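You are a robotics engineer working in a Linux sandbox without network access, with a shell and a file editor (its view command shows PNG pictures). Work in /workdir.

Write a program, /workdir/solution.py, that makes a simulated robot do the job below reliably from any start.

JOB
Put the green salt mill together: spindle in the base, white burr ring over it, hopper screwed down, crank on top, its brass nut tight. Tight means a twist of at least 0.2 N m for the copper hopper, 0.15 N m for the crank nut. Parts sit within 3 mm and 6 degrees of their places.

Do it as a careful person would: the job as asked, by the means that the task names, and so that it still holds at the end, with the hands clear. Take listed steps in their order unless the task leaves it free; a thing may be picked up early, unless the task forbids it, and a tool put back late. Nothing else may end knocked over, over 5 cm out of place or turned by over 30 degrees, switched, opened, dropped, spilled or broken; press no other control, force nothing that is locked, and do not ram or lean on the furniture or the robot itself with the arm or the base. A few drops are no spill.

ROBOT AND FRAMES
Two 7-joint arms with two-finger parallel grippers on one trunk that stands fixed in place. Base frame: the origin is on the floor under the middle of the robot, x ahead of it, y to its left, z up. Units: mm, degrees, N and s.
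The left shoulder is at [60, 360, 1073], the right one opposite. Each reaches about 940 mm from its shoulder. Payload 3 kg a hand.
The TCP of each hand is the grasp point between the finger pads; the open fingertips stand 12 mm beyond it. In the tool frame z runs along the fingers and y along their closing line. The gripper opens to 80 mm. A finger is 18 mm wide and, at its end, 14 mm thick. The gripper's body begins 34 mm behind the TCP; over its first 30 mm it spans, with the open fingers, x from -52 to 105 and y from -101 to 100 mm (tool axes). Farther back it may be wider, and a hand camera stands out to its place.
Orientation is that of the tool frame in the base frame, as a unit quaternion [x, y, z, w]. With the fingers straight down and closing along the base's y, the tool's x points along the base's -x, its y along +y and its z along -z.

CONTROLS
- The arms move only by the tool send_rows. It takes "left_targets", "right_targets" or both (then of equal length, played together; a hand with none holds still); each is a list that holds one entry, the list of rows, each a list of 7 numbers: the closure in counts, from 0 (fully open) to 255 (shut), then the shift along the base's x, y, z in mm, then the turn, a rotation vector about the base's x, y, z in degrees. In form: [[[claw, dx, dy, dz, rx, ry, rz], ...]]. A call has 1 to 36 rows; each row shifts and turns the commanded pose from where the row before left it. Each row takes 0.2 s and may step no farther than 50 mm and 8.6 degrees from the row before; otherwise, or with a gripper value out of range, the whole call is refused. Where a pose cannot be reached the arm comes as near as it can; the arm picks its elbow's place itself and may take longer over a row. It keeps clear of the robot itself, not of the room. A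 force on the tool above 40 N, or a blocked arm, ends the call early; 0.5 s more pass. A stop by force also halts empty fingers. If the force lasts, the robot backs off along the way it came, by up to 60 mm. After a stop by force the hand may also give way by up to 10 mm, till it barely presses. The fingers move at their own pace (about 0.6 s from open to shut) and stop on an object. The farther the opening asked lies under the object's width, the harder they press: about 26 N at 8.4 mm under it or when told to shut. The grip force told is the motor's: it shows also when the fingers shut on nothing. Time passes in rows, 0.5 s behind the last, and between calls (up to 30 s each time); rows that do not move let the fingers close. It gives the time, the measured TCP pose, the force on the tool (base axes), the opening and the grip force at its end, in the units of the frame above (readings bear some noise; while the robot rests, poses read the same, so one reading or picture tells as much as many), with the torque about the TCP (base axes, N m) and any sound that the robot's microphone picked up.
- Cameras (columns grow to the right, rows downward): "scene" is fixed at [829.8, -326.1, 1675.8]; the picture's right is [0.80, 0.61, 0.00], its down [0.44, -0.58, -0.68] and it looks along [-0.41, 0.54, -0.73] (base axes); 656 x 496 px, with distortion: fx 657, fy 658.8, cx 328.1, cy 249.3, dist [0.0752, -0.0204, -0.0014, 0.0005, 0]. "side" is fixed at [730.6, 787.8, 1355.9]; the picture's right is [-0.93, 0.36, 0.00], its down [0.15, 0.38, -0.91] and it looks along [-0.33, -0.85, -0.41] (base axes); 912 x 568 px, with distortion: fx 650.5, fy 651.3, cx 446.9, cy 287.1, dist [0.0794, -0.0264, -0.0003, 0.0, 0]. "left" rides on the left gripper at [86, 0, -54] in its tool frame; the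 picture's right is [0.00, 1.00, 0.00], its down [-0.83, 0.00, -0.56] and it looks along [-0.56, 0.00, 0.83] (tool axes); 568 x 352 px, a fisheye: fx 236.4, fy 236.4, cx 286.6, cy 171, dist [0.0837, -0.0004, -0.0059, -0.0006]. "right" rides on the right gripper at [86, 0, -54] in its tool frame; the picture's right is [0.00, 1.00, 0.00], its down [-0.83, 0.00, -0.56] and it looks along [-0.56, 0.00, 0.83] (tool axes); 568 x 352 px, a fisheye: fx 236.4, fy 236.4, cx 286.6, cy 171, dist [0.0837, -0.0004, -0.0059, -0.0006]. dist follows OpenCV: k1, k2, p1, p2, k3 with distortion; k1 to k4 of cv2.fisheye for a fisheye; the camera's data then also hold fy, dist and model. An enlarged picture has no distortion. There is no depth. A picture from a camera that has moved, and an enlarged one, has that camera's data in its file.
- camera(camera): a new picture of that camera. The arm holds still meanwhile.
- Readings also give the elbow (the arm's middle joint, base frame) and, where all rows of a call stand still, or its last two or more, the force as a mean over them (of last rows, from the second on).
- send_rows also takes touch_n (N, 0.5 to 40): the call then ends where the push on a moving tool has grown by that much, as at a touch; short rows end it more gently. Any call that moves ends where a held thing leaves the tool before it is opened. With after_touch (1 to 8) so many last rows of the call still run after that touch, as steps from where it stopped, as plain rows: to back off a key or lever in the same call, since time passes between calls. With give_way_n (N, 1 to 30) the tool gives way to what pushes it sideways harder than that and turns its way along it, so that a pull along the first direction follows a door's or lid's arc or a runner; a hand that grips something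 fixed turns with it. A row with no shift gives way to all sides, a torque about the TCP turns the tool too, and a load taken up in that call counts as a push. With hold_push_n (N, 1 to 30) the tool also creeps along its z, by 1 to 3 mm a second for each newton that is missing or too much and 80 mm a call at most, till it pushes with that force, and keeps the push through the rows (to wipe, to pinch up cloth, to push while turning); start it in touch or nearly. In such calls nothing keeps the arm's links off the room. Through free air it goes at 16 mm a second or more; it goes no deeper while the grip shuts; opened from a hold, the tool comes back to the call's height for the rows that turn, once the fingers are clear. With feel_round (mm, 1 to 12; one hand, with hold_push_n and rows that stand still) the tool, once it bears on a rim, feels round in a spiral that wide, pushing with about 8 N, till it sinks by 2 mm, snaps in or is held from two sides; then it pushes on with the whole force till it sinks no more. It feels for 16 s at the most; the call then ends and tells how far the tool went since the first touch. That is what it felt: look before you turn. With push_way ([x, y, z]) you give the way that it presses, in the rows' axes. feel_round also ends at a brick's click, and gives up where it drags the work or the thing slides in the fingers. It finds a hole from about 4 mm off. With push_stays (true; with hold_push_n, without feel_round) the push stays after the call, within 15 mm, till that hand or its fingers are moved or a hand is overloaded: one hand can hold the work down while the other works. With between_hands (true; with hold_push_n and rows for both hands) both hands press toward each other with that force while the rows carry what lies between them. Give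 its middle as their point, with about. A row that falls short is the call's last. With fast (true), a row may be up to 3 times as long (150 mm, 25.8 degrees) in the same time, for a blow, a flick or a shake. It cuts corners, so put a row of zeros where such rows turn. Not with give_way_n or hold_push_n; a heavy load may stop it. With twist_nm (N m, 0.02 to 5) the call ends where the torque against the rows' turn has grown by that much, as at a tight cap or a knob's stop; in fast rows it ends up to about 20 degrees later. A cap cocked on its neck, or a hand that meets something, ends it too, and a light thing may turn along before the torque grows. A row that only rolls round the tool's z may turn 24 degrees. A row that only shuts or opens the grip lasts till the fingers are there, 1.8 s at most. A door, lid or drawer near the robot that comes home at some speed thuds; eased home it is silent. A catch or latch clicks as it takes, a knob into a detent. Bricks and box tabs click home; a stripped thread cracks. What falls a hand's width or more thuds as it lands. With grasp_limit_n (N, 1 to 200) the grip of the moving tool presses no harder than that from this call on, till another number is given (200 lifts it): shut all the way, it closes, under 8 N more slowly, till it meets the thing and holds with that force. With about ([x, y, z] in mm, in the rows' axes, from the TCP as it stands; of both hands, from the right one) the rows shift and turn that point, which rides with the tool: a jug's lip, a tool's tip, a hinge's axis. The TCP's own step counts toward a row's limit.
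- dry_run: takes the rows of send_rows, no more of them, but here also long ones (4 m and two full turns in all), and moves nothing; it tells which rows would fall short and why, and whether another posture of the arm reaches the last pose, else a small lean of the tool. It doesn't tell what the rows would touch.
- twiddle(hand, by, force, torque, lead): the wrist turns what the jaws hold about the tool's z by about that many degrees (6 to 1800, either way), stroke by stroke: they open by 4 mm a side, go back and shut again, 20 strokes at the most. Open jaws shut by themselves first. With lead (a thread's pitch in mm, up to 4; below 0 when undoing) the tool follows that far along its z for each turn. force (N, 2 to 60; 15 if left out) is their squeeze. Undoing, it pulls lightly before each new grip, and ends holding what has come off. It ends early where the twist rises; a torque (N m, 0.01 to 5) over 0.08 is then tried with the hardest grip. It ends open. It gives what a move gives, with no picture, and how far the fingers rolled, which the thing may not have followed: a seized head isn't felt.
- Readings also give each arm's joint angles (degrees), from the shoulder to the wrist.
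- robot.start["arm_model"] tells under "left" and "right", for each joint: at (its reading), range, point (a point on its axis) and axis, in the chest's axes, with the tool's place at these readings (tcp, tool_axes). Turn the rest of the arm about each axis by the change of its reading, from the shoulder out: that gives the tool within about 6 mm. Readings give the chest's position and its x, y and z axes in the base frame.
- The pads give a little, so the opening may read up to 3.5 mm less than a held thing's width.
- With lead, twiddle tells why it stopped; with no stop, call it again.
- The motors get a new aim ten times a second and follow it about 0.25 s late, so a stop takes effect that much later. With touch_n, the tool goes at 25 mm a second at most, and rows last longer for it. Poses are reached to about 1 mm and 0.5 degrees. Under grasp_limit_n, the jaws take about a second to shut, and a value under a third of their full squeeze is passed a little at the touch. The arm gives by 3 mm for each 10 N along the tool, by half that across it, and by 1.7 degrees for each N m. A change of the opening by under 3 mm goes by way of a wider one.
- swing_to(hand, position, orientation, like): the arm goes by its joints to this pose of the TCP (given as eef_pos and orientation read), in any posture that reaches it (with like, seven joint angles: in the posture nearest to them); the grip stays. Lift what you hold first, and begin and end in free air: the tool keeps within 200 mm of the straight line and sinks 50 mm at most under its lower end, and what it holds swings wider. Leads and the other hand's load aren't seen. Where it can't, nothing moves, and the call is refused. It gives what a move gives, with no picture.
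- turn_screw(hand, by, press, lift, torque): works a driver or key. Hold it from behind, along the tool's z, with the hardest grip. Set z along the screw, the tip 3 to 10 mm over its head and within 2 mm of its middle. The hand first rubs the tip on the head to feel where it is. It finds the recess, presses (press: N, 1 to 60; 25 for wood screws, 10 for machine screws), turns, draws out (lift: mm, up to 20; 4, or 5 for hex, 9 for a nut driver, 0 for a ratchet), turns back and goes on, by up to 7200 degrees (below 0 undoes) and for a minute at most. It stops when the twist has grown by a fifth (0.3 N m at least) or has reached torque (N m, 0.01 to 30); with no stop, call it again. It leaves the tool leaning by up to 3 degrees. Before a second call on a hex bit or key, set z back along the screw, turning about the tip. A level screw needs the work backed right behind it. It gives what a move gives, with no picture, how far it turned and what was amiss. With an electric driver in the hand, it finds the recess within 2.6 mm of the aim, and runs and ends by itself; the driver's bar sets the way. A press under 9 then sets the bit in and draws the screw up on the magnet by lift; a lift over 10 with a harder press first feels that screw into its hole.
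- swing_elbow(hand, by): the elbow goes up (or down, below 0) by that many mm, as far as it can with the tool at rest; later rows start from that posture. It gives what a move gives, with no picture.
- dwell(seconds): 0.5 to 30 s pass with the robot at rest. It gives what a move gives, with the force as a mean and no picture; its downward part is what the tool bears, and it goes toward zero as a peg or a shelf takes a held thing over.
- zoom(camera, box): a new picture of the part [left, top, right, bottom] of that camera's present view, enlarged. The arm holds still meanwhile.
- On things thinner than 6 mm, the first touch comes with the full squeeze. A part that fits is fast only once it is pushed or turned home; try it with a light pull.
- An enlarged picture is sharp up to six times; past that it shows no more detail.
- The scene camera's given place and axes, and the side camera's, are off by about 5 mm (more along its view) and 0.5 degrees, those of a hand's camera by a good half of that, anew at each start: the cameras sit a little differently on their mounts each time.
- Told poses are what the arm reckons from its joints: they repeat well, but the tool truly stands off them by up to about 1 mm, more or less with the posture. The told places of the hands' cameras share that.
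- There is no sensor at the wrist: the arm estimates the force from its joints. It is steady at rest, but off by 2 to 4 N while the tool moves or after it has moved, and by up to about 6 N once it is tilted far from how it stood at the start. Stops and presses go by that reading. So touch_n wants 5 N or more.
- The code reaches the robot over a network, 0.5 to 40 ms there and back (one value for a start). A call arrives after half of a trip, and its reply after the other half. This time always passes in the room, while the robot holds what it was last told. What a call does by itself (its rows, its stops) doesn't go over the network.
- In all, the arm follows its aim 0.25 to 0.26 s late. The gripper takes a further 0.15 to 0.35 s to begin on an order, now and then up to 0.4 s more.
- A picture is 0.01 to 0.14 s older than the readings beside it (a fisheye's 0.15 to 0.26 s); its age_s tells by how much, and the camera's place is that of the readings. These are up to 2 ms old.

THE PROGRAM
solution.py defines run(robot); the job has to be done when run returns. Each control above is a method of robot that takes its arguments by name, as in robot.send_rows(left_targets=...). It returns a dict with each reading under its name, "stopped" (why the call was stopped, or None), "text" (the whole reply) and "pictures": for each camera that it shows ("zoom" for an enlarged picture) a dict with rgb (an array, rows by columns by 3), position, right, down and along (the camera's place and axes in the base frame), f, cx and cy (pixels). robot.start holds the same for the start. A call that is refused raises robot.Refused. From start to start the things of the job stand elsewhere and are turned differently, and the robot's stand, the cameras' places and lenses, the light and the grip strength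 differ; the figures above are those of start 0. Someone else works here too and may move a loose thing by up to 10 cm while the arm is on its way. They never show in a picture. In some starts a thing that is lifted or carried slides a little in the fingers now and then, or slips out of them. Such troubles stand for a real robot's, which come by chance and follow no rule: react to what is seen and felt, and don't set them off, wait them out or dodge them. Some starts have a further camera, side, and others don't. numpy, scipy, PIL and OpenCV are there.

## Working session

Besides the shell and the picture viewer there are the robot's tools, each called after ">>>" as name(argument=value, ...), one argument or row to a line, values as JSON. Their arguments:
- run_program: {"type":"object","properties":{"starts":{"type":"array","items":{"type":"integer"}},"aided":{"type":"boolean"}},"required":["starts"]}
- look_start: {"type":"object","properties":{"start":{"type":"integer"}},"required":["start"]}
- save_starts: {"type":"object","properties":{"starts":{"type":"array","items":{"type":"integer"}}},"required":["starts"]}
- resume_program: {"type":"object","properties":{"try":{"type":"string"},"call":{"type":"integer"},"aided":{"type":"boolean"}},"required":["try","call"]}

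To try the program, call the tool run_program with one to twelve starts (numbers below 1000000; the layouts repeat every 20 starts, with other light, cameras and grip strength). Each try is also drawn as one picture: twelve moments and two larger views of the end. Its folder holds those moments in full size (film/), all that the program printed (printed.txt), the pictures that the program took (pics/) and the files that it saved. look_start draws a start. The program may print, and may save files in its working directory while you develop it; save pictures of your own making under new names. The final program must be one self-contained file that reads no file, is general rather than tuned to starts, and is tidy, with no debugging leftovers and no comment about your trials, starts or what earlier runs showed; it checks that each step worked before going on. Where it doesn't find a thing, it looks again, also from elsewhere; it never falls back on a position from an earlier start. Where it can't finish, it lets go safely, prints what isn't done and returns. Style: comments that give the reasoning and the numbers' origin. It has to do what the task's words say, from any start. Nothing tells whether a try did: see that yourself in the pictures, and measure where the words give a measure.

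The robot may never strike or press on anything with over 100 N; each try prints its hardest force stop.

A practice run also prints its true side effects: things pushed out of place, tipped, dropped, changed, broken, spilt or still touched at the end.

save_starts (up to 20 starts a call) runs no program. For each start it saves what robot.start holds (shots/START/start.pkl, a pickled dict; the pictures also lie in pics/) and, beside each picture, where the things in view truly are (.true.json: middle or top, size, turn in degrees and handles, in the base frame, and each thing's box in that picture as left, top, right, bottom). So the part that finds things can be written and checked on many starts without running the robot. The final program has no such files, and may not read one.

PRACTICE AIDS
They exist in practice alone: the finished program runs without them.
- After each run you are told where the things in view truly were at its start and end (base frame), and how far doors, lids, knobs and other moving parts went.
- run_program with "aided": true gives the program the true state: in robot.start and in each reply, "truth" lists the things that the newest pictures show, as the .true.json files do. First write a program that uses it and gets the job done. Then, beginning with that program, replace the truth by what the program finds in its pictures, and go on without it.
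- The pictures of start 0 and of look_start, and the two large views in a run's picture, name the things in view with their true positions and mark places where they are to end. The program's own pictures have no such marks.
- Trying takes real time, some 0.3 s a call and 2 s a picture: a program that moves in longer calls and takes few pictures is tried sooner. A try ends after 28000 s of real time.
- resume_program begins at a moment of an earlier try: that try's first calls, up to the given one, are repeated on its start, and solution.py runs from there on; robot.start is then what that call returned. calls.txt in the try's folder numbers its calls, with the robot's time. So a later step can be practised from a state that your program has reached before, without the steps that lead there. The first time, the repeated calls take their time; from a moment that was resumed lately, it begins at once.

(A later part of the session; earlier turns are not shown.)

```bash
cd /workdir && cat src/3_vision.py
```

```text
# ---------------------------------------------------------------------------
# Seeing: shapes are matched to the edges of a picture. Only an edge's
# direction counts, so the light and the colour cast do not matter.
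# ---------------------------------------------------------------------------

def sample(image, where):
    """The image's values at an (n, m, 2) array of pixel places; zero outside it."""
    where = np.asarray(where, np.float32)
    return np.vstack([cv2.remap(image, where[k:k + 30000], None, cv2.INTER_LINEAR)
                      for k in range(0, len(where), 30000)])


def camera_pose(picture):
    axes = np.array([picture["right"], picture["down"], picture["along"]], float).T
    return Pose(picture["position"], Rotation.from_matrix(axes).as_matrix())


class View:
    """A picture with its camera. In the way, as (shape, pose): its own hand; all blockers."""

    def __init__(self, picture):
        self.rgb = np.asarray(picture["rgb"])
        self.camera = camera_pose(picture)
        self.focal = np.array([picture["f"], picture.get("fy", picture["f"])], np.float32)
        self.centre = np.array([picture["cx"], picture["cy"]], np.float32)
        self.model, self.dist = picture.get("model"), picture.get("dist")
        self.hand, self.blockers, self.tool = [], [], None
        # The root evens out the contrast of black, green and white parts.
        self.tones = np.sqrt(self.rgb.astype(np.float32) / 255 + 0.01)
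        self._fields = {}

    def project(self, points):
        q = (np.asarray(points, np.float32) - self.camera.p.astype(np.float32)) \
            @ self.camera.R.astype(np.float32)
        xy = q[..., :2] / np.maximum(q[..., 2:], 1e-3)
        if self.model is not None:
            k = [float(v) for v in self.dist]
            r = np.maximum(np.linalg.norm(xy, axis=-1, keepdims=True), 1e-6)
            if self.model == "fisheye":
                a = np.arctan(r)
                xy = xy / r * a * np.polyval(k[::-1] + [1], a * a)
            else:
                r2, x, y = np.minimum(r * r, 2), xy[..., :1], xy[..., 1:]
                xy = xy * np.polyval([k[4], k[1], k[0], 1], r2) + np.concatenate(
                    [2 * k[2] * x * y + k[3] * (r2 + 2 * x * x),
                     2 * k[3] * x * y + k[2] * (r2 + 2 * y * y)], axis=-1)
        return xy * self.focal + self.centre

    def contains(self, pixels, margin=3):
        return ((pixels >= margin) & (pixels < np.array(self.rgb.shape[1::-1]) - margin)).all(-1)

    def scale(self, point):
        """Pixels for each mm at that point."""
        offset = point - self.camera.p
        depth = np.linalg.norm(offset) if self.model == "fisheye" else offset @ self.camera.axis
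        return float(self.focal[0] / max(depth, 20))

    def normals(self, points, tangents):
        along = unit(self.project(points + 0.25 * tangents) - self.project(points - 0.25 * tangents))
        return along[..., ::-1] * (-1, 1)

    def field(self, spread):
        """Edge directions as doubled angles, of length up to 1, smeared over spread pixels."""
        spread = 2 ** (round(2 * np.log2(spread)) / 2) if spread > 0.8 else 0
        if 0 not in self._fields:
            smooth = cv2.GaussianBlur(self.tones, (0, 0), 0.9)
            gx = cv2.Sobel(smooth, cv2.CV_32F, 1, 0) / 8
            gy = cv2.Sobel(smooth, cv2.CV_32F, 0, 1) / 8
            power = (gx * gx + gy * gy).sum(2)
            # Most of any picture is blank, so the median is its grain.
            grain = 6 * np.median(power) + 1e-5
            self._fields[0] = (np.dstack([(gx * gx - gy * gy).sum(2), (2 * gx * gy).sum(2)])
                               / (power + grain)[..., None]).astype(np.float32)
        if spread not in self._fields:
            self._fields[spread] = cv2.GaussianBlur(self._fields[0], (0, 0), spread)
        return self._fields[spread]

    def roughness(self):
        """0 where the picture is blank or softly shaded, up to 1 on the edges of things."""
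        smooth = cv2.GaussianBlur(self.tones, (0, 0), 1.2)
        slope = np.hypot(*(cv2.Sobel(smooth, cv2.CV_32F, k, 1 - k) / 8 for k in (0, 1))).max(2)
        return np.clip((slope - 3 * np.median(slope) - 0.001) / 0.005, 0, 1)

    def paleness(self):
        """1 where the picture is about as light as the white table top."""
        light = cv2.GaussianBlur(self.tones.min(2), (0, 0), 2)
        return (light > 0.78 * np.percentile(light, 88)).astype(np.float32)

    def bareness(self):
        """1 on the blank table top; the plate is as pale, but 0.08 warmer in log(red / blue)."""
        blank = self.paleness() * (1 - self.roughness())
        warmth = cv2.GaussianBlur(2 * np.log(self.tones[..., 0] / self.tones[..., 2]), (0, 0), 4)
        return blank * (warmth < np.percentile(warmth[blank >= blank.max()], 25) + 0.05)

    def around(self, image, points, mm):
        """An image's mean within about mm of the points."""
        spread = mm * self.scale(points.mean(0))
        return sample(cv2.GaussianBlur(image, (0, 0), spread), self.project(points)[:, None])[:, 0]

    def agreement(self, points, tangents, slack=0.0):
        """For (n, m, 3) edge points: how well the picture's edges run along them, -1 to 1."""
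        normal = self.normals(points, tangents)
        found = sample(self.field(slack * self.scale(points.reshape(-1, 3).mean(0))),
                       self.project(points))
        return (found[..., 0] * (normal[..., 0] ** 2 - normal[..., 1] ** 2)
                + found[..., 1] * 2 * normal[..., 0] * normal[..., 1])

    def nearest_edges(self, pixels, normals, reach):
        """Offset along each normal to the best edge within reach pixels, and its weight."""
        steps = np.arange(-reach - 1, reach + 1.01, 0.5)
        if "smooth" not in self._fields:
            self._fields["smooth"] = cv2.GaussianBlur(self.tones, (0, 0), 1.0)
        values = sample(self._fields["smooth"], pixels[:, None] + steps[:, None] * normals[:, None])
        slope, steps = np.linalg.norm(values[:, 2:] - values[:, :-2], axis=2), steps[1:-1]
        peaks = slope[:, 1:-1] * ((slope[:, 1:-1] >= slope[:, 2:]) & (slope[:, 1:-1] > slope[:, :-2]))
        best = (peaks * np.exp(-0.5 * (steps[1:-1] / reach) ** 2)).argmax(1)
        rows = np.arange(len(pixels))
        a, b, c = slope[rows, best], slope[rows, best + 1], slope[rows, best + 2]
        offset = steps[best + 1] + np.clip(0.25 * (a - c) / np.minimum(a - 2 * b + c, -1e-9), -0.5, 0.5)
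        there = sample(self.field(0), (pixels + offset[:, None] * normals)[:, None])[:, 0]
        along = (there[:, 0] * (normals[:, 0] ** 2 - normals[:, 1] ** 2)
                 + there[:, 1] * 2 * normals[:, 0] * normals[:, 1])
        return offset, np.clip(along, 0, 1) ** 2 * (peaks[rows, best] > 0)

    def edges_of(self, shape, pose):
        points, tangents = shape.edges(pose, self.camera.p, self.blockers)
        inside = self.contains(self.project(pose(points)))
        return points[inside], tangents[inside]


class Freedom:
    """One way in which a pose is unsure: a shift along, or with `about` a turn round, a way.

    span is how far to search on either side; the fit takes half of it as the likely error.
    """

    def __init__(self, way, span, about=None):
        self.way, self.span, self.about = unit(way), span, about

    def moved(self, pose, by):
        if self.about is None:
            return pose.shifted(self.way * by)
        return pose.turned(self.way * by, self.about)

    def rate(self, points):
        if self.about is None:
            return np.tile(self.way, (len(points), 1))
        return np.cross(self.way, points - self.about) * np.pi / 180


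def shifts(*spans, axes=np.eye(3)):
    return [Freedom(axes[:, k], span) for k, span in enumerate(spans) if span]


def match(shape, pose, views):
    """The share of the shape's visible edges that the pictures confirm."""
    scores = []
    for view in views:
        points, tangents = view.edges_of(shape, pose)
        if len(points):
            scores.append(view.agreement(pose(points)[None], (tangents @ pose.R.T)[None])[0])
    return float(np.hstack(scores).mean()) if sum(map(len, scores)) > 15 else 0.0


def scan(shape, pose, views, freedoms, step, keep=1):
    """The best poses on a grid whose neighbours lie about step mm apart."""
    edges = [(view, *view.edges_of(shape, pose)) for view in views]
    edges = [(view, points[::1 + len(points) // 150], tangents[::1 + len(points) // 150])
             for view, points, tangents in edges if len(points)]
    if not edges:
        return [pose]
    cloud = pose(np.vstack([points for _, points, _ in edges]))
    R, p, sizes = pose.R[None], pose.p[None], []
    for freedom in freedoms:
        speed = np.sqrt((freedom.rate(cloud) ** 2).sum(1).mean())
        n = int(round(freedom.span * speed / step))
        moves = [freedom.moved(Pose(), by)
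                 for by in np.linspace(-1, 1, 2 * n + 1) * freedom.span * (n > 0)]
        turns, places = np.array([m.R for m in moves]), np.array([m.p for m in moves])
        p = (np.einsum("mij,nj->nmi", turns, p) + places).reshape(-1, 3)
        R = np.einsum("mij,njk->nmik", turns, R).reshape(-1, 3, 3)
        sizes.append(len(moves))
    score = np.zeros(len(p))
    for view, points, tangents in edges:
        for k in range(0, len(p), 4000):
            axes = R[k:k + 4000].transpose(0, 2, 1)
            score[k:k + 4000] += view.agreement(points @ axes + p[k:k + 4000, None],
                                                tangents @ axes, 0.6 * step).sum(1)
    cells = np.array(np.unravel_index(np.arange(len(p)), sizes)).T
    best = []
    while len(best) < keep and np.isfinite(score.max()):
        k = score.argmax()
        best.append(Pose(p[k], R[k]))
        score[np.abs(cells - cells[k]).max(1) <= 1] = -np.inf
    return best


def refine(shape, pose, views, freedoms, reach):
    """Draw the shape's edges onto the nearest picture edges, from reach mm down to 0.3."""
    total = np.zeros(len(freedoms))
    likely = np.diag([2 / freedom.span for freedom in freedoms])
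    edges = [(view, *view.edges_of(shape, pose)) for view in views]
    for width in np.geomspace(max(reach, 0.3), 0.3, 5):
        rates, offsets, weights = [], [], []
        for view, points, tangents in edges:
            if len(points) < 5:
                continue
            points, scale = pose(points), view.scale(pose(points).mean(0))
            pixels, normals = view.project(points), view.normals(points, tangents @ pose.R.T)
            offset, weight = view.nearest_edges(pixels, normals, max(2, round(width * scale)))
            noise = max(0.6, 0.25 * width * scale)
            rates.append(np.array([((view.project(points + 0.1 * freedom.rate(points)) - pixels)
                                    * normals).sum(1) * 10 for freedom in freedoms]).T / noise)
            offsets.append(offset / noise)
            weights.append(weight)
        if not rates:
            break
        rates, offsets, weights = np.vstack(rates), np.hstack(offsets), np.hstack(weights)
        move = np.zeros(len(freedoms))
        for _ in range(8):
            # Neighbouring points err alike, so each counts as a tenth of a measurement.
            w = np.sqrt(0.1 * weights / (1 + (rates @ move - offsets) ** 2))
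            move = np.linalg.lstsq(np.vstack([rates * w[:, None], likely]),
                                   np.r_[offsets * w, -likely @ total], rcond=None)[0]
        for freedom, by in zip(freedoms, move):
            pose = freedom.moved(pose, by)
        total += move
    return pose


def fit(shape, guess, views, freedoms, step=1.0, keep=4):
    """The pose near the guess that suits the pictures best, and how well it does."""
    poses = [refine(shape, pose, views, freedoms, step)
             for pose in scan(shape, guess, views, freedoms, step, keep)]
    scores = [match(shape, pose, views) for pose in poses]
    pose = refine(shape, poses[int(np.argmax(scores))], views, freedoms, 0.4)
    return pose, match(shape, pose, views)


def plainest(fits):
    """Of fits with ever more freedom, the first one that no later one clearly beats.

    One picture tells distance poorly, so a free fit can gain a little by going far astray.
    """
    best = None
    for pose, score in fits:
        if best is None or score > best[1] + 0.07:
            best = pose, score
    return best


def spots(part, tilt, view, places, step, keep):
    """The likeliest poses of a part resting at that tilt, among places that lie step mm apart."""
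    if not len(places):
        return []
    shape, rest, is_round = part.shape, part.resting(tilt), part.round and tilt % 180 == 0
    # Counted from the direction to the camera, a shape looks much the same at all places.
    away = turn(EZ * np.degrees(np.arctan2(*(places - view.camera.p).T[1::-1]))[:, None])
    typical = np.argsort(np.linalg.norm(places - view.camera.p, axis=1))[len(places) // 2]
    reach = np.sqrt((rest(shape.cloud)[:, :2] ** 2).sum(1).mean())
    spins = [0] if is_round else np.linspace(0, 360, int(2 * np.pi * reach / step), False)
    models = [Pose(R=turn(EZ * spin)) @ rest for spin in spins]
    scores = []
    for model in models:
        points, tangents = shape.edges(Pose(places[typical], away[typical]) @ model, view.camera.p)
        some = slice(None, None, 1 + len(points) // (90 if is_round else 60))
        axes = away.transpose(0, 2, 1)
        scores.append(view.agreement(model(points[some]) @ axes + places[:, None],
                                     tangents[some] @ model.R.T @ axes, 0.5 * step).mean(1))
    score, spin = np.max(scores, axis=0), np.argmax(scores, axis=0)
    best = []
    while len(best) < keep and score.max() > 0:
        k = score.argmax()
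        best.append(Pose(places[k], away[k]) @ models[spin[k]])
        score[np.linalg.norm(places - places[k], axis=1) < 12] = 0
    return best


def tint_of(shape, pose, view):
    """The shape's colour against that of the table round it."""
    points = shape.cloud[::1 + len(shape.cloud) // 300]
    points = pose(points[~shape.hides(points, pose.inverse()(view.camera.p))])
    middle = np.r_[points.mean(0)[:2], points[:, 2].min()]
    around = np.array([middle + r * heading(a) for a in range(0, 360, 10) for r in (45, 70, 95)])
    colours = []
    for where in view.project(points), view.project(around):
        where = where[view.contains(where)].astype(int)
        colours.append(np.log(view.rgb[where[:, 1], where[:, 0]] + 8.0).reshape(-1, 3))
    if min(map(len, colours)) < 3:
        return np.full(2, np.inf)
    # The table is the brighter half of the surroundings; the rest is shadow, floor or things.
    table = colours[1][colours[1].sum(1) >= np.median(colours[1].sum(1))]
    own, white = (np.median(c[:, [0, 2]] - c[:, [1]], axis=0) for c in (colours[0], table))
    return own - white
```

```bash
cd /workdir && cat src/4_arm.py src/5_table.py
```

```text
# ---------------------------------------------------------------------------
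# Moving
# ---------------------------------------------------------------------------

DOWN = np.diag([-1.0, 1.0, -1.0])     # fingers down, closing along the base's y
SHUT = 255


class Trouble(Exception):
    """A step did not go as planned."""


class Lost(Trouble):
    """A thing was not seen from any lookout."""


def facing(yaw, tilt=0.0):
    """Fingers down, turned by yaw; with tilt they point ahead, the camera passing under."""
    return turn(EZ * yaw) @ DOWN @ turn(-EY * tilt)


def closure_for(width):
    return int(round(SHUT * (1 - min(width, 80) / 80)))


def opening_for(part, skew=0.0):
    """8 mm to spare on each side, also for 18 mm wide fingers that stand askew to the part."""
    skew = np.radians(abs(skew))
    return (part.width + 18 * np.sin(skew)) / np.cos(skew) + 16


def skew_of(pose, hand):
    return 90 - angle_between(pose.axis, hand.R[:, 1])


def squared(pose, hand):
    """The pose that the closing pads give a part: its axis square to their closing line."""
    way = unit(np.cross(hand.R[:, 1], pose.axis))
    return pose.turned(way * skew_of(pose, hand), hand(EZ * PAD_MIDDLE))


def room_for(hand, opening, cloud):
    """The least gap between a cloud of points and a hand on its way straight down to that pose."""
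    return gap(BODY + fingers(opening), [hand.shifted(EZ * up) for up in range(0, 200, 20)], cloud)


def wrist_of(hand):
    return hand(-210 * EZ)


class Arm:
    def __init__(self, robot, name, readings):
        self.robot, self.name, self.readings = robot, name, readings
        self.side = 1 if name == "left" else -1
        self.shoulder = np.array(readings["chest position"]) + robot.start["arm_model"][name]["point"][0]
        self.fisheye = View(robot.start["pictures"][name])
        self.aim = self.pose          # the commanded pose, which rows start from
        self.closure = 0
        self.part = self.held = None  # what it holds, and that part's pose in the tool frame
        self.misses = 0               # insertions tried with this grip
        self.told_mount = self.mount = self.pose.inverse() @ self.fisheye.camera
        self.calibrated = self.at_rest = False

    @property
    def pose(self):
        return Pose(self.readings[self.name + "_eef_pos"],
                    Rotation.from_quat(self.readings[self.name + "_orientation"]).as_matrix())

    @property
    def width(self):
        return self.readings[self.name + "_width"]

    @property
    def force(self):
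        return np.array(self.readings[self.name + "_wrist_force"])

    @property
    def torque(self):
        return np.array(self.readings[self.name + "_ft_torque"])

    def call(self, control, **arguments):
        reply = getattr(self.robot, control)(**arguments)
        self.readings.update(reply)
        self.at_rest = False
        return reply

    def rest(self, seconds=0.8):
        """A picture is up to 0.26 s older than its pose, so the arm must have settled."""
        if not self.at_rest:
            self.call("dwell", seconds=seconds)
            self.at_rest = True

    def easy_yaw(self, point):
        """The yaw at which the last joint is in the middle of its range (+-164) there."""
        return bearing(np.asarray(point) - self.shoulder) - 45 * self.side

    def yaw_of(self, pose):
        """A pose's turn about its own axis, counted so as not to pass the joint's stop."""
        level = swing(pose.axis, -EZ) @ pose.R
        middle = self.easy_yaw(pose.p)
        return middle + wrap(bearing(-level[:, 0]) - middle)

    def effort(self, hand):
        """A cost that grows towards the last joint's stop and the end of the arm's reach."""
        roll = abs(self.yaw_of(hand) - self.easy_yaw(hand.p))
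        stretch = apart(self.shoulder, wrist_of(hand))
        return (roll / 100) ** 3 + max(0, stretch - 550) / 40 if roll < 155 and stretch < 830 else np.inf

    def rows_to(self, start, goal, step, turn_step=8.0, eased=False):
        yaws = self.yaw_of(start), self.yaw_of(goal)
        leans = turn_of(swing(-EZ, start.axis)), turn_of(swing(-EZ, goal.axis))

        def axes_at(shares):
            return [turn(leans[0] + s * (leans[1] - leans[0])) @ facing(yaws[0] + s * (yaws[1] - yaws[0]))
                    for s in shares]

        probes = axes_at(np.linspace(0, 1, 9))
        degrees = 8 * max(np.linalg.norm(turn_of(b @ a.T)) for a, b in zip(probes, probes[1:]))
        n = int(max(1, np.ceil(np.linalg.norm(goal.p - start.p) / step), np.ceil(degrees / turn_step)))
        # Half steps at both ends ease the hand in and out of the move.
        shares = np.r_[0, (np.arange(n) + 0.5) / n, 1] if eased else np.linspace(0, 1, n + 1)
        axes = axes_at(shares)
        return [[self.closure, *(goal.p - start.p) * (shares[k + 1] - shares[k]),
                 *turn_of(axes[k + 1] @ axes[k].T)] for k in range(len(shares) - 1)]

    def is_at(self, goal, mm):
        return np.linalg.norm(self.pose.p - goal.p) < mm and turn_between(self.pose, goal) < 0.6 * mm

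    def play(self, rows, **options):
        """Send rows; returns why they were stopped, or None."""
        for k in range(0, len(rows), 36):
            part = [[float(v) for v in row] for row in rows[k:k + 36]]
            stopped = self.call("send_rows", **{self.name + "_targets": [part]}, **options)["stopped"]
            for row in part:
                self.aim = Pose(self.aim.p + row[1:4], turn(row[4:]) @ self.aim.R)
            # Over many rows the commanded pose drifts from this reckoning of it.
            if stopped or not self.is_at(self.aim, 1.5):
                self.aim = self.pose
            if self.has_dropped():
                raise Trouble(f"the {self.part.name} slipped out of the fingers")
            if stopped:
                return stopped
        return None

    def can_reach(self, *goals):
        rows, start = [], self.aim
        for goal in goals:
            rows, start = rows + self.rows_to(start, goal, 400, 45), goal
        try:
            reply = self.robot.dry_run(**{self.name + "_targets": [np.array(rows).tolist()]})
        except self.robot.Refused:
            return False
        return "fall short" not in reply["text"]

    def still(self, n=1):
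        return [[self.closure, 0, 0, 0, 0, 0, 0]] * n

    def move(self, goal, step=35.0, turn_step=8.0, **options):
        return self.play(self.rows_to(self.aim, goal, step, turn_step), **options)

    def go(self, *goals, step=35.0):
        """Move through free air; being stopped or falling short is trouble."""
        rows, start = [], self.aim
        for goal in goals:
            rows, start = rows + self.rows_to(start, goal, step, eased=True), goal
        stopped = self.play(rows + self.still())
        if not stopped and not self.is_at(start, 2):
            stopped = self.play(self.rows_to(self.aim, start, 10) + self.still())
        if stopped:
            raise Trouble(f"the {self.name} arm was stopped: {stopped}")
        if not self.is_at(start, 6):
            raise Trouble(f"the {self.name} arm fell short of its goal")

    def feel_to(self, goal, force=10, step=5.0):
        """Move slowly; a touch ends the move. Returns how far short of the goal it is."""
        self.move(goal, step, turn_step=3, touch_n=force)
        return float(np.linalg.norm(self.pose.p - goal.p))

    def creep(self, goal):
        if np.linalg.norm(goal.p - self.aim.p) > 0.1 or turn_between(goal, self.aim) > 0.1:
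            stopped = self.move(goal, 5, turn_step=3, touch_n=10)
            if not self.is_at(goal, 3 if stopped else 6):
                raise Trouble(f"the {self.name} hand did not get through: {stopped or 'out of reach'}")

    def settle_at(self, goal, tolerance=0.4):
        """The joints stick about 0.5 mm off their aim; come again until it is less."""
        for _ in range(4):
            self.rest()
            error = goal.p - self.pose.p
            if np.linalg.norm(error[:2]) < tolerance and abs(error[2]) < 1:
                return
            lean = turn_of(goal.R @ self.pose.R.T)
            if np.linalg.norm(error) > 0.9 or np.linalg.norm(lean) > 0.4:
                self.aim = self.pose
            self.play(self.rows_to(self.aim, goal.shifted(3 * EZ), 5)
                      + self.rows_to(goal.shifted(3 * EZ), goal, 1.5))
        self.rest()

    def open_to(self, width):
        self.closure = closure_for(width)
        self.play(self.still(2))

    def shut(self, force=200):
        self.closure = SHUT
        self.play(self.still(3), grasp_limit_n=force)

    def let_go(self):
        self.open_to(opening_for(self.part))
        self.part = None

    def grips(self, part):
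        """Whether the fingers are shut on something as wide as the part (they read a bit less)."""
        return self.closure == SHUT and -4 < self.width - part.width < 2

    def has_dropped(self):
        return self.part is not None and self.closure == SHUT and self.width < 0.4 * self.part.width

    def zoom(self, middle, half):
        """An enlarged picture of the hand's camera, half pixels to each side of middle."""
        self.rest()
        size = np.array(self.fisheye.rgb.shape[1::-1])
        half = float(np.clip(half, 30, size.min() / 2 - 1))
        middle = np.clip(middle, half, size - half)
        box = [int(round(v)) for v in (*(middle - half), *(middle + half))]
        view = View(self.robot.zoom(camera=self.name, box=box)["pictures"]["zoom"])
        # The camera's axes are told with one more digit than the tool's.
        view.tool = Pose(self.pose.p, view.camera.R @ self.told_mount.R.T)
        view.camera = view.tool @ self.mount
        view.hand = [(Shape(boxes=PALM + fingers(self.width)), view.tool)]
        if self.part:
            view.hand.append((self.part.shape, view.tool @ self.held))
        return view

    def look(self, point, radius):
        """An enlarged picture of what lies within radius mm of a point."""
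        self.rest()
        self.fisheye.camera = self.pose @ self.mount
        return self.zoom(self.fisheye.project(point), radius * self.fisheye.scale(point))

    def calibrate(self):
        """The camera sits some 3 mm off its told place; the pads show by how much."""
        if not self.calibrated:
            self.open_to(80)
            view = self.look(self.pose.p, 62)
            seen, score = fit(pad_edges(self.width), view.tool, [view], shifts(9, 9, 9))
            if score < 0.55:
                raise Trouble(f"the {self.name} camera does not make out its own fingers")
            self.mount = self.mount.shifted(-view.tool.inverse()(seen.p))
            self.calibrated = True


# ---------------------------------------------------------------------------
# Keeping track of what stands where
# ---------------------------------------------------------------------------

def table_grid(view, middle, radius, step):
    """Places step mm apart round the middle, at its height, that the view shows."""
    ticks = np.arange(-radius, radius, step)
    places = middle + np.array(np.meshgrid(ticks, ticks, [0])).reshape(3, -1).T
    ahead = (places - view.camera.p) @ view.camera.axis > 50
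    return places[ahead & view.contains(view.project(places))]


def has_tint(part, pose, view):
    """Against the table, colours vary little with the light; strong ones vary most."""
    return part.tint is None or (np.linalg.norm(tint_of(part.shape, pose, view) - part.tint)
                                 < 0.17 + 0.25 * np.linalg.norm(part.tint))


class Table:
    """The things as last seen. The mill is the base with what has been fixed to it for good."""

    def __init__(self):
        self.mill = Part("mill", BASE, GREEN)
        self.middle = None      # where the mill was last seen, at the height of the table
        self.places = {}        # poses of the mill and of the loose parts
        self.riders = {}        # poses, from the mill's middle, of the parts that are on it
        self.ground = None      # a grid of places 5 mm apart on the table's plane
        self.bare = False       # those that have been seen as white and blank
        self.bumps = []         # poses of the hand in which a grasp has failed

    @property
    def level(self):
        return self.middle[2]

    def note(self, part, pose):
        self.places[part] = pose
        if part is self.mill:
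            self.middle = pose.p

    def chart(self, view):
        if self.ground is None:
            ticks = np.arange(-400, 401, 5)
            self.ground = self.middle + np.stack(np.meshgrid(ticks, ticks, [0]), -1).reshape(-1, 3)
        blank = view.around(view.bareness(), self.ground, 3) > 0.93
        hand, tool = view.hand[0]
        self.bare |= blank & ~hand.hides(tool.inverse()(self.ground), tool.inverse()(view.camera.p))

    def bare_room(self):
        """For each place of the ground: how far the bare table top reaches round it.

        The top is the blank patch that surrounds the mill; an edge parts it from the floor.
        """
        side = round(np.sqrt(len(self.ground)))
        _, patches = cv2.connectedComponents(self.bare.reshape(side, side).astype(np.uint8), None, 4)
        near = self.bare & (np.linalg.norm(self.ground - self.middle, axis=1) < 150)
        top = np.bincount(patches.ravel()[near], minlength=2)[1:].argmax() + 1
        return 5 * cv2.distanceTransform(np.uint8(patches == top), cv2.DIST_L2, 3)

    def fix(self, part):
        """From now on the part counts as a piece of the mill's own shape."""
        del self.riders[part], self.places[self.mill]
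        self.mill = Part("mill", self.mill.shape.topped(part.shape, part.seat), None)
        self.note(self.mill, Pose(self.middle))

    def pose_of(self, part):
        return self.places.get(part) or Pose(self.middle) @ self.riders[part]

    def things(self, but=None):
        parts = [*self.places, *(self.riders if self.mill in self.places else ())]
        return [(part.shape, self.pose_of(part)) for part in parts if part is not but]

    def cloud(self, but=None):
        return np.vstack([np.zeros((0, 3))] + [pose(shape.cloud) for shape, pose in self.things(but)])

    def mill_cloud(self, radius, but=None):
        cloud = self.cloud(but)
        return cloud[np.hypot(*(cloud - self.middle)[:, :2].T) < radius]

    def fit(self, part, guess, view, freedoms, step, shape=None):
        view.blockers = view.hand + self.things(but=part)
        return fit(shape or part.shape, guess, [view], freedoms, step)

    def dropped(self, part, pose):
        """The pose straight down on the table."""
        return pose.shifted(EZ * (self.level - pose(part.shape.cloud)[:, 2].min()))

    def locate(self, part, guess, view, span, rise=0):
        """Fit a thing that has come to rest on the table, up to span mm from the guess."""
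        lean = angle_between(guess.axis, EZ)
        topple = min((abs(tilt) - lean for tilt in (0, *part.fallen)), key=abs)
        guess = guess.turned(unit(np.cross(EZ, guess.axis)) * topple, guess(part.middle))
        guess = self.dropped(part, guess)
        freedoms = shifts(span, span, rise)
        if not part.round or abs(guess.axis[2]) < 0.9:
            freedoms.insert(0, Freedom(EZ, 75 * span / part.radius, guess(part.middle)))
        step = np.clip(2.5 / view.scale(guess.p), 1, 2)
        return self.fit(part, guess, view, freedoms, step)

    def in_sight(self, part, pose, view):
        view.blockers = view.hand + self.things(but=part)
        return len(view.edges_of(part.shape, pose)[0]) > 0.6 * len(part.shape.edges(pose, view.camera.p)[0])

    def review(self, view):
        """Check off all that the view should show, and forget what is no longer there."""
        for part in [part for part, pose in self.places.items() if self.in_sight(part, pose, view)]:
            pose, score = self.locate(part, self.places.pop(part), view, 6)
            if score > part.sure - 0.1:
                self.note(part, pose)

    def unexplained(self, view):
        """The view's roughness with all known things wiped out."""
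        rough = view.roughness()
        for shape, pose in self.things() + view.hand[1:]:
            points = pose(shape.cloud)
            if ((points - view.camera.p) @ view.camera.axis).min() > 20:
                hull = cv2.convexHull(view.project(points).astype(np.int32))
                cv2.fillPoly(rough, [hull], 0)
                cv2.polylines(rough, [hull], True, 0, 9)
        return rough

    def candidates(self, part, views, tilts):
        """(score, pose), the best first, where the views may show the part at one of those tilts."""
        found = []
        for view, tilt in itertools.product(views, tilts):
            # Only places on the table with unexplained edges near them are tried.
            step = min(part.radius / 5, 4 if part.round and tilt % 180 == 0 else 5)
            places = table_grid(view, self.middle, 450, step)
            if len(places):
                middles = places + part.resting(tilt)(part.middle)
                places = places[(view.around(self.unexplained(view), middles, 8) > 0.04)
                                & (view.around(view.paleness(), places, part.radius) > 0.15)]
            for guess in spots(part, tilt, view, places, step, 10):
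                if has_tint(part, guess, view) and self.in_sight(part, guess, view):
                    found.append(self.locate(part, guess, view, step)[::-1])
        found.sort(key=lambda candidate: -candidate[0])
        return [(score, pose) for k, (score, pose) in enumerate(found) if score > part.sure - 0.1
                and all(apart(pose.p, better.p) > 10 for _, better in found[:k])]

    def identify(self, part, guess, view):
        """From afar a short part looks much the same however it rests; a closer view tells."""
        readings = [self.locate(part, guess, view, 5)]
        if part.fallen and (readings[0][1] < 0.8 or guess.axis[2] < 0.9):
            step = max(1.2, part.radius / 15)
            places = table_grid(view, np.r_[guess(part.middle)[:2], self.level], 12 * step, step)
            readings += [self.locate(part, pose, view, 2 * step) for tilt in (0, *part.fallen)
                         for pose in spots(part, tilt, view, places, step, 1)]
        return plainest(sorted(readings, key=lambda reading: (reading[0].axis[2] < 0.9, -reading[1])))

    def spot_base(self, view):
        """Find the base on a table of unknown height; its size tells how far off it is."""
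        best = self.mill.sure, None
        for level in range(720, 1100, 40):
            places = table_grid(view, np.array([550.0, 0, level]), 550, 8)
            for guess in spots(self.mill, 0, view, places, 8, 2):
                if has_tint(self.mill, guess, view) and self.in_sight(self.mill, guess, view):
                    along = Freedom(guess.p - view.camera.p, 30)
                    pose, score = fit(BASE, guess, [view], [along] + shifts(5, 5), 3)
                    best = max(best, (score, pose), key=lambda candidate: candidate[0])
        if best[1]:
            self.note(self.mill, best[1])

    def clutter(self, view, rough, points):
        """How much the view shows under those points that is no part, such as a plate's rim.

        The other things on this table are at most 25 mm high.
        """
        points = points[points[:, 2] < self.level + 28] * (1, 1, 0) + EZ * self.level
        if not len(points):
            return 0.0
        return float(sample(rough, view.project([points + z * EZ for z in (0, 7, 14, 21)])).mean())
```

```bash
cd /workdir && sed -n 1,380p src/6_job.py
```

```text
# ---------------------------------------------------------------------------
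# The job
# ---------------------------------------------------------------------------

ATTEMPTS = 12
CLEARANCE = 30      # under a carried part, which may slide by half of that in the fingers
HOVER = 230         # TCP over the table when the hand is empty; the finished mill is 179 tall
# Where a part is tried, in its play: ahead, which is along the camera's view, and aside.
PROBES = ((0, 0), (1, 0), (-1, 0), (0, 1), (0, -1), (2, 0), (-2, 0))
# Where the hand looks from: x, y from the mill and the hand's yaw.
LOOKOUTS = ((-150, 0, 0), (0, 130, 0), (0, -130, 0), (-200, 200, 0), (-200, -200, 0),
            (60, 0, 0), (0, 200, -90), (0, -200, 90))


class Job:
    def __init__(self, robot):
        self.robot = robot
        readings = dict(robot.start)
        self.arms = [Arm(robot, name, readings) for name in ("left", "right")]
        self.table = Table()
        self.active = None      # the arm that is out over the table
        self.done = []

    # ----- getting about -----

    def other(self, arm):
        return self.arms[arm is self.arms[0]]

    def stretch(self, arm, *points):
        return max(apart(arm.shoulder, point) for point in points)

    def safe_height(self, arm, *poses):
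        """The TCP's height at which the hand and its load pass over all parts."""
        points = corners(BODY + fingers(80))
        if arm.part:
            points = np.vstack([points, arm.held(arm.part.shape.cloud)])
        hang = max(-(points @ pose.R[2]).min() for pose in poses)
        # While a tilted hand turns, the ends of its palm dip.
        dip = 100 * np.sin(np.radians(max(angle_between(pose.axis, -EZ) for pose in poses))) - 20
        height = self.table.cloud()[:, 2].max(initial=self.table.level + hopper.height) + CLEARANCE
        height += max(hang, dip)
        return height if arm.part else max(height, self.table.level + HOVER)

    def rise(self, arm, height=None):
        height = height or self.safe_height(arm, arm.aim)
        if arm.aim.p[2] < height - 2:
            arm.go(raised(arm.aim, height), step=5 if arm.part else 18)

    def park(self, arm):
        goal = Pose((330, 500 * arm.side, self.table.level + 310), DOWN)
        if np.linalg.norm(arm.aim.p - goal.p) > 20:
            self.rise(arm)
            arm.go(goal)

    def take_turn(self, arm):
        if arm is not self.active:
            self.park(self.other(arm))
            self.active = arm

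    def travel(self, arm, goal):
        """Up, across and gently down to the goal."""
        if apart(arm.aim.p, goal.p) > 10 or turn_between(arm.aim, goal) > 8:
            height = self.safe_height(arm, arm.aim, goal)
            self.rise(arm, height)
            arm.go(raised(goal, height), step=20 if arm.part else 35)
        if goal.p[2] > arm.aim.p[2] + 10:
            arm.go(goal, step=18)
        arm.creep(goal)

    # ----- finding things -----

    def missing(self):
        at_hand = [*self.table.places, *self.table.riders, *self.done, *(arm.part for arm in self.arms)]
        return [part for part in (self.table.mill, hopper, block, crank, ring, spindle, nut)
                if part not in at_hand]

    def find_base(self):
        """The table's height is unknown so far, so the arms look from as high as they start."""
        table = self.table
        views = [View(picture) for picture in self.robot.start["pictures"].values()]
        for view in sorted(views, key=lambda view: view.model != "fisheye"):
            if table.middle is None:
                table.spot_base(view)
        for arm, x in itertools.product(self.arms, (550, 700, 400)):
            if table.middle is None:
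                arm.go(Pose((x, 190 * arm.side, 1280), DOWN))
                arm.rest()
                for camera in (arm.name, "scene"):
                    table.spot_base(View(self.robot.camera(camera=camera)["pictures"][camera]))
        if table.middle is None:
            raise Trouble("the base is nowhere to be seen")
        for arm in self.arms:
            arm.calibrate()
        arm = self.go_to_lookout(*LOOKOUTS[0])
        guess = table.places.pop(table.mill)
        view = arm.look(guess(EZ * 30), 90)
        along = Freedom(guess.p - view.camera.p, 35)
        pose, score = table.fit(table.mill, guess, view, [along] + shifts(22, 22), 2.5)
        if score > table.mill.sure:
            table.note(table.mill, pose)

    def go_to_lookout(self, x, y, yaw):
        goal = Pose(self.table.middle + (x, y, 340), facing(yaw))
        for arm in sorted(self.arms, key=lambda arm: (not arm.part, self.stretch(arm, goal.p))):
            if self.stretch(arm, goal.p) < 800:
                self.take_turn(arm)
                if arm.can_reach(goal):
                    self.travel(arm, goal)
                    return arm
        return None

    def search(self, arm, views):
        """Look in the views for all that is missing: standing first, then fallen over."""
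        table = self.table
        for view in views if not arm.part else ():
            table.chart(view)
        for fallen in (False, True):
            for part in self.missing():
                for score, pose in table.candidates(part, views, part.fallen if fallen else (0,))[:3]:
                    if score < 0.8 or fallen:
                        view = arm.look(pose(part.middle), part.radius + 45)
                        pose, score = table.identify(part, pose, view)
                    if score > part.sure + 0.05:
                        table.note(part, pose)
                        break

    def survey(self, needed):
        """Go from lookout to lookout until no part of the mill is missing."""
        for lookout in LOOKOUTS:
            arm = {*self.missing()} - {block} and self.go_to_lookout(*lookout)
            if arm:
                views = [arm.zoom(arm.fisheye.centre + (shift, -10), 100) for shift in (-72, 72)]
                self.search(arm, views)
        for part in (self.table.mill, needed):
            if part in self.missing():
                raise Lost(f"the {part.name} is nowhere to be seen")

    def look_round(self, arm, point):
        """Bring all within 170 mm up to date: someone may have moved things meanwhile."""
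        view = arm.look(point, 170)
        self.table.review(view)
        self.search(arm, [view])
        return view

    # ----- picking up -----

    def grasps(self, part, pose):
        """Poses of the hand round the part, each with a cost for being unusual."""
        ways = [(yaw, 0) for yaw in range(0, 360, 15)]
        if abs(pose.axis[2]) < 0.9:
            # Beside a tall thing the long palm may only find room askew; the pads then turn a
            # slender part straight, whereas a squat one could end up between them end to end.
            skews = (0, -25, 25, -50, 50) if part is spindle else (0, -15, 15)
            ways = [(bearing(pose.axis) + back + skew, abs(skew) / 2) for back in (0, 180)
                    for skew in skews]
        holds = [(EZ * (grip if pose.axis[2] > -0.5 else part.height - grip), yaw, cost + 1.5 * rank)
                 for rank, grip in enumerate(part.grips) for yaw, cost in ways]
        if part is crank:
            # By its knob it is only stood up or taken to a better place.
            holds = [((KNOB_X, 0, 29), yaw, cost) for yaw, cost in ways]
        if part is crank and pose.axis[2] > 0.9:
            # With its arm away from the camera, the camera sees the mill past it.
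            holds += [(EZ * part.grips[0], bearing(pose.R[:, 0]) + off, cost) for off, cost in
                      ((0, 0), (20, 7), (-20, 7), (180, 15), (160, 22), (200, 22))]
        # Only a hand tilted by 42 degrees passes the spindle and takes the ring right down.
        tilts = (-42, 0, -20, 20) if part is ring else (0, -15, 15, -30, 27, -42, -50)
        tips, floor = corners(fingers(part.width)), pose(part.shape.cloud)[:, 2].min()
        for (grip, yaw, cost), tilt in itertools.product(holds, tilts):
            hand = Pose(pose(grip), facing(yaw, tilt)) @ Pose(-EZ * PAD_MIDDLE)
            yield hand.shifted(EZ * max(0, floor + 1.6 - hand(tips)[:, 2].min())), cost

    def plan_grasp(self, part, view=None):
        """The arm and pose with the most room round the hand; if possible, one that suits the mill."""
        table = self.table
        pose, others = table.pose_of(part), table.cloud(but=part)
        own, rough = pose(part.shape.cloud), view and table.unexplained(view)
        plans = []
        for hand, cost in self.grasps(part, pose):
            skew, gripped = skew_of(pose, hand), squared(pose, hand)
            opening, held = opening_for(part, skew), hand.inverse() @ gripped
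            room = min(room_for(hand, opening, others), 2 * gap(BODY, [hand], own),
                       hand(corners(BODY))[:, 2].min() - table.level)
            if room < 2.5 or (abs(skew) > 20 and gap([part.box], [gripped], others) == 0):
                continue
            cost += 90 / room + angle_between(held.axis, -EZ) / 4
            cost += 70 * sum(apart(hand.p, bump.p) < 15 and abs(hand.R[:, 1] @ bump.R[:, 1]) > 0.85
                             for bump in table.bumps)
            if view:
                cost += 60 * sum(table.clutter(view, rough, hand(points)) for points in low_points(opening))
            if not self.landing(part, held, 0, table.mill_cloud(56, but=part)):
                cost += 80 + 2 * self.rest_for(part, held)[0]
            for arm in self.arms:
                effort = arm.effort(hand) + max(0, self.stretch(arm, table.middle) - 550) / 40
                if view:
                    effort += min(turn_between(arm.aim, hand) / 30, 1.5)
                if np.isfinite(effort):
                    plans.append((cost + effort + (arm is not self.active), arm, hand, held))
        reachable = []
        for cost, arm, hand, held in sorted(plans, key=lambda plan: plan[0])[:60]:
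            if len(reachable) > 12 or (reachable and cost > reachable[0][0] + 60):
                break
            self.take_turn(arm)
            if arm.can_reach(self.hover_for(hand), hand):
                if self.plan_placing(arm, part, held):
                    return arm, hand
                reachable.append((cost, arm, hand))
        if not reachable:
            table.places.pop(part, None)
            raise Lost(f"no hand gets at the {part.name}")
        self.take_turn(reachable[0][1])
        return reachable[0][1:]

    def hover_for(self, hand):
        """Above a grasp; a hand that points ahead would look past the part, so it hangs straight."""
        R = swing(hand.axis, -EZ) @ hand.R if hand.R[2, 0] < 0 else hand.R
        return Pose((*hand.p[:2], self.table.level + HOVER), R)

    def hover_over(self, part):
        """Come above the part, as often as it takes for the plan to suit what is seen there."""
        table = self.table
        for _ in range(4):
            self.survey(part)
            arm, hand = self.plan_grasp(part)
            arm.open_to(80)
            self.travel(arm, self.hover_for(hand))
            expected = table.places[part](part.middle)
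            view = self.look_round(arm, expected)
            if not {part, table.mill} & {*self.missing()} and apart(table.places[part](part.middle), expected) < 30:
                return self.plan_grasp(part, view)
        raise Trouble(f"the {part.name} is never where it was seen")

    def see_loose(self, arm, part):
        """The last look is from just above the part, where the camera is most exact."""
        pose = self.table.places.pop(part)
        view = arm.look(pose(part.middle), part.radius + 8)
        pose, score = self.table.locate(part, pose, view, 6, rise=1.5)
        if score < part.sure - 0.1:
            self.table.bumps.append(arm.pose)
            raise Trouble(f"the {part.name} is no longer there")
        self.table.places[part] = pose
        return pose

    def pick(self, part):
        arm, hand = self.hover_over(part)
        pose = self.table.places[part]
        self.travel(arm, raised(hand, pose(part.shape.cloud)[:, 2].max() + 35))
        self.take(arm, part, self.see_loose(arm, part) @ pose.inverse() @ hand)

    def take(self, arm, part, hand):
        pose = self.table.pose_of(part)
        arm.open_to(opening_for(part, skew_of(pose, hand)))
        above = raised(hand, pose(part.shape.cloud)[:, 2].max() + 18)
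        arm.creep(above)
        arm.settle_at(above)
        # The fingertips end so close to the table that they must arrive very slowly.
        for goal, step in (hand.shifted(EZ * 3), 4), (hand, 1):
            if arm.feel_to(goal, force=7, step=step) > 3.5:
                self.table.bumps.append(hand)
                raise Trouble(f"the hand met something beside the {part.name}")
        arm.shut()
        if not arm.grips(part):
            raise Trouble(f"the fingers did not get hold of the {part.name}")
        self.table.places.pop(part, None)
        self.table.riders.pop(part, None)
        arm.part, arm.held, arm.misses = part, arm.pose.inverse() @ squared(pose, arm.pose), 0
        arm.creep(arm.aim.shifted(EZ * 15))

    # ----- putting down -----

    def rest_for(self, part, held):
        """(cost, pose) of the best way to leave a held part on the table, as far as the hand tilts.

        That is upright, else on its side, and the spindle on its side rather than on its pin.
        The last few degrees it topples by itself, but past 110 degrees the nut falls on its head.
        """
        rests = [(np.inf, None)]
        for tilt in range(-60, 61):
            pose = self.table.dropped(part, Pose(R=facing(0, tilt) @ held.R))
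            hand = (pose @ held.inverse()).shifted(-EZ * self.table.level)
            if hand(corners(BODY))[:, 2].min() > 4 and hand(corners(fingers(0)))[:, 2].min() > -1:
                lean = angle_between(pose.axis, EZ)
                on_side = abs(lean - (spindle.fallen[0] if part is spindle else 87))
                cost = min(lean + 50 * (part is spindle), 25 + on_side + 2 * max(0, lean - 100))
                rests.append((cost, pose))
        return min(rests, key=lambda rest: rest[0])

    def landing(self, part, held, yaw, others):
        """The part's pose when it bears on the mill, and the room round the hand then; or None."""
        table = self.table
        pose = Pose(table.middle + EZ * part.lands, turn(EZ * yaw))
        hand = pose @ held.inverse()
        if apart(hand.p, pose.p) > 30 or not self.lookout_for(part, held, pose):
            return None
        if wrist_of(hand)[2] < table.level + 130:
            return None     # the wrist's housing stands out by about that much
        if part is hopper and held.axis[0] > 0.7:
            return None     # right under the camera, it would hide the mill
        if part is ring:
            # The fingers stop at the pocket's rim; by then the ring must be well inside it.
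            short = max(0, table.level + 69.5 - hand(corners(fingers(part.width)))[:, 2].min())
            pose, hand = pose.shifted(EZ * short), hand.shifted(EZ * short)
            if short > 10.5:
                return None
        room = min(gap(BODY, [hand.shifted(EZ * up) for up in range(0, 100, 20)], others),
                   hand(corners(BODY))[:, 2].min() - table.level - 20)
        return (pose, room) if room > 1.5 else None

    def plan_placing(self, arm, part, held):
        """How the part is best turned on the mill, given its pose in the hand."""
        plans, others = [], self.table.cloud(but=part)
        for yaw in range(0, 360, 15):
            hand = Pose(self.table.middle, turn(EZ * yaw)) @ held.inverse()
            roll = abs(arm.yaw_of(hand) - arm.easy_yaw(hand.p))
            # The crank turns by up to 30 degrees more to suit the hexagon.
            landing = roll < (120 if part is crank else 155) and self.landing(part, held, yaw, others)
            if landing:
                pose, room = landing
                cost = 30 / room + (roll / 70) ** 2 + max(0, self.stretch(arm, wrist_of(hand)) - 620) / 50
                if part is crank and nut in self.table.places:
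                    # The knob must not stand over the hand's way to the nut.
                    cost += max(0, 220 - apart(pose(EX * KNOB_X), self.table.places[nut].p)) / 10
                plans.append((cost, pose))
        for _, pose in sorted(plans, key=lambda plan: plan[0])[:10]:
            if arm.can_reach(self.lookout_for(part, held, pose), pose @ held.inverse()):
                return pose
        return None

    def lookout_for(self, part, held, pose):
        """The hand's pose with the part clear above the mill and the camera able to see both.

        The picture reaches 40 degrees up and down; a tilted hand backs off to keep the mill in it.
        """
        table = self.table
        hand = raised(pose, table.mill_cloud(95)[:, 2].max() + CLEARANCE) @ held.inverse()
        if part is crank and held.R[0, 0] > 0:
            # Its arm lies under the camera, which must look past it at the spindle.
            hand = hand @ Pose(EY * (25 if held.R[1, 0] > -0.15 else -25))
        for distance in range(45, 230, 4):
            lookout = hand.shifted(-distance * hand.axis * (1, 1, 0))
            camera = lookout @ self.arms[0].told_mount
            if angle_between(camera.axis, table.middle + EZ * 0.7 * table.mill.height - camera.p) < 36:
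                return lookout
        return None

    def see_held(self, arm):
        """A part may have slid or turned between the pads."""
        part = arm.part
        view = arm.look((arm.pose @ arm.held)(part.middle), part.radius + 12)
        guess, closing, pads = view.tool @ arm.held, view.tool.R[:, 1], view.tool(EZ * PAD_MIDDLE)
        axes = np.c_[np.cross(closing, guess.axis), closing, guess.axis]
        view.blockers = view.hand[:1]

        def spin(pose, span):
            return [] if part.round else [Freedom(pose.axis, span, pose.p)]

        def slid(pitch, across, along):
            # Its weight can only draw it downward.
            pose = guess.shifted(-0.6 * (along - 1) * guess.axis)
            freedoms = [Freedom(closing, pitch, pads)] + shifts(across, 1, along, axes=axes)
            pose, _ = fit(part.shape, pose, [view], spin(pose, 14) + freedoms, 1.0)
            freedoms = [Freedom(closing, min(pitch, 2), pads), Freedom(axes[:, 0], 0.7, pads)]
            freedoms += spin(pose, 3) + shifts(0.6, 0.6, 0.6, axes=axes)
            return fit(part.shape, pose, [view], freedoms, 0.7)

        reach = 5 if part is crank else min(0.6 * part.height, 18)
        pose, score = plainest([slid(8 if part is crank else 0.5, 0.6, 1), slid(20, 0.6, reach)])
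        if score < part.sure + 0.05:
            pose, score = plainest([(pose, score), slid(30, 8, reach)])
        if score < part.sure:
            raise Trouble(f"the {part.name} cannot be made out in the hand")
        arm.held = view.tool.inverse() @ pose

    def see_mill(self, arm):
        """Measure the mill from close by; returns whether it is there."""
        table, mill = self.table, self.table.mill
        view = arm.look(table.middle + EZ * mill.height * 0.7, 75)
        pose, score = table.locate(mill, table.places[mill], view, 6, rise=3)
        if score < mill.sure + 0.15:
            pose, score = plainest([(pose, score), table.locate(mill, pose, view, 30, rise=1)])
        if score < mill.sure:
```

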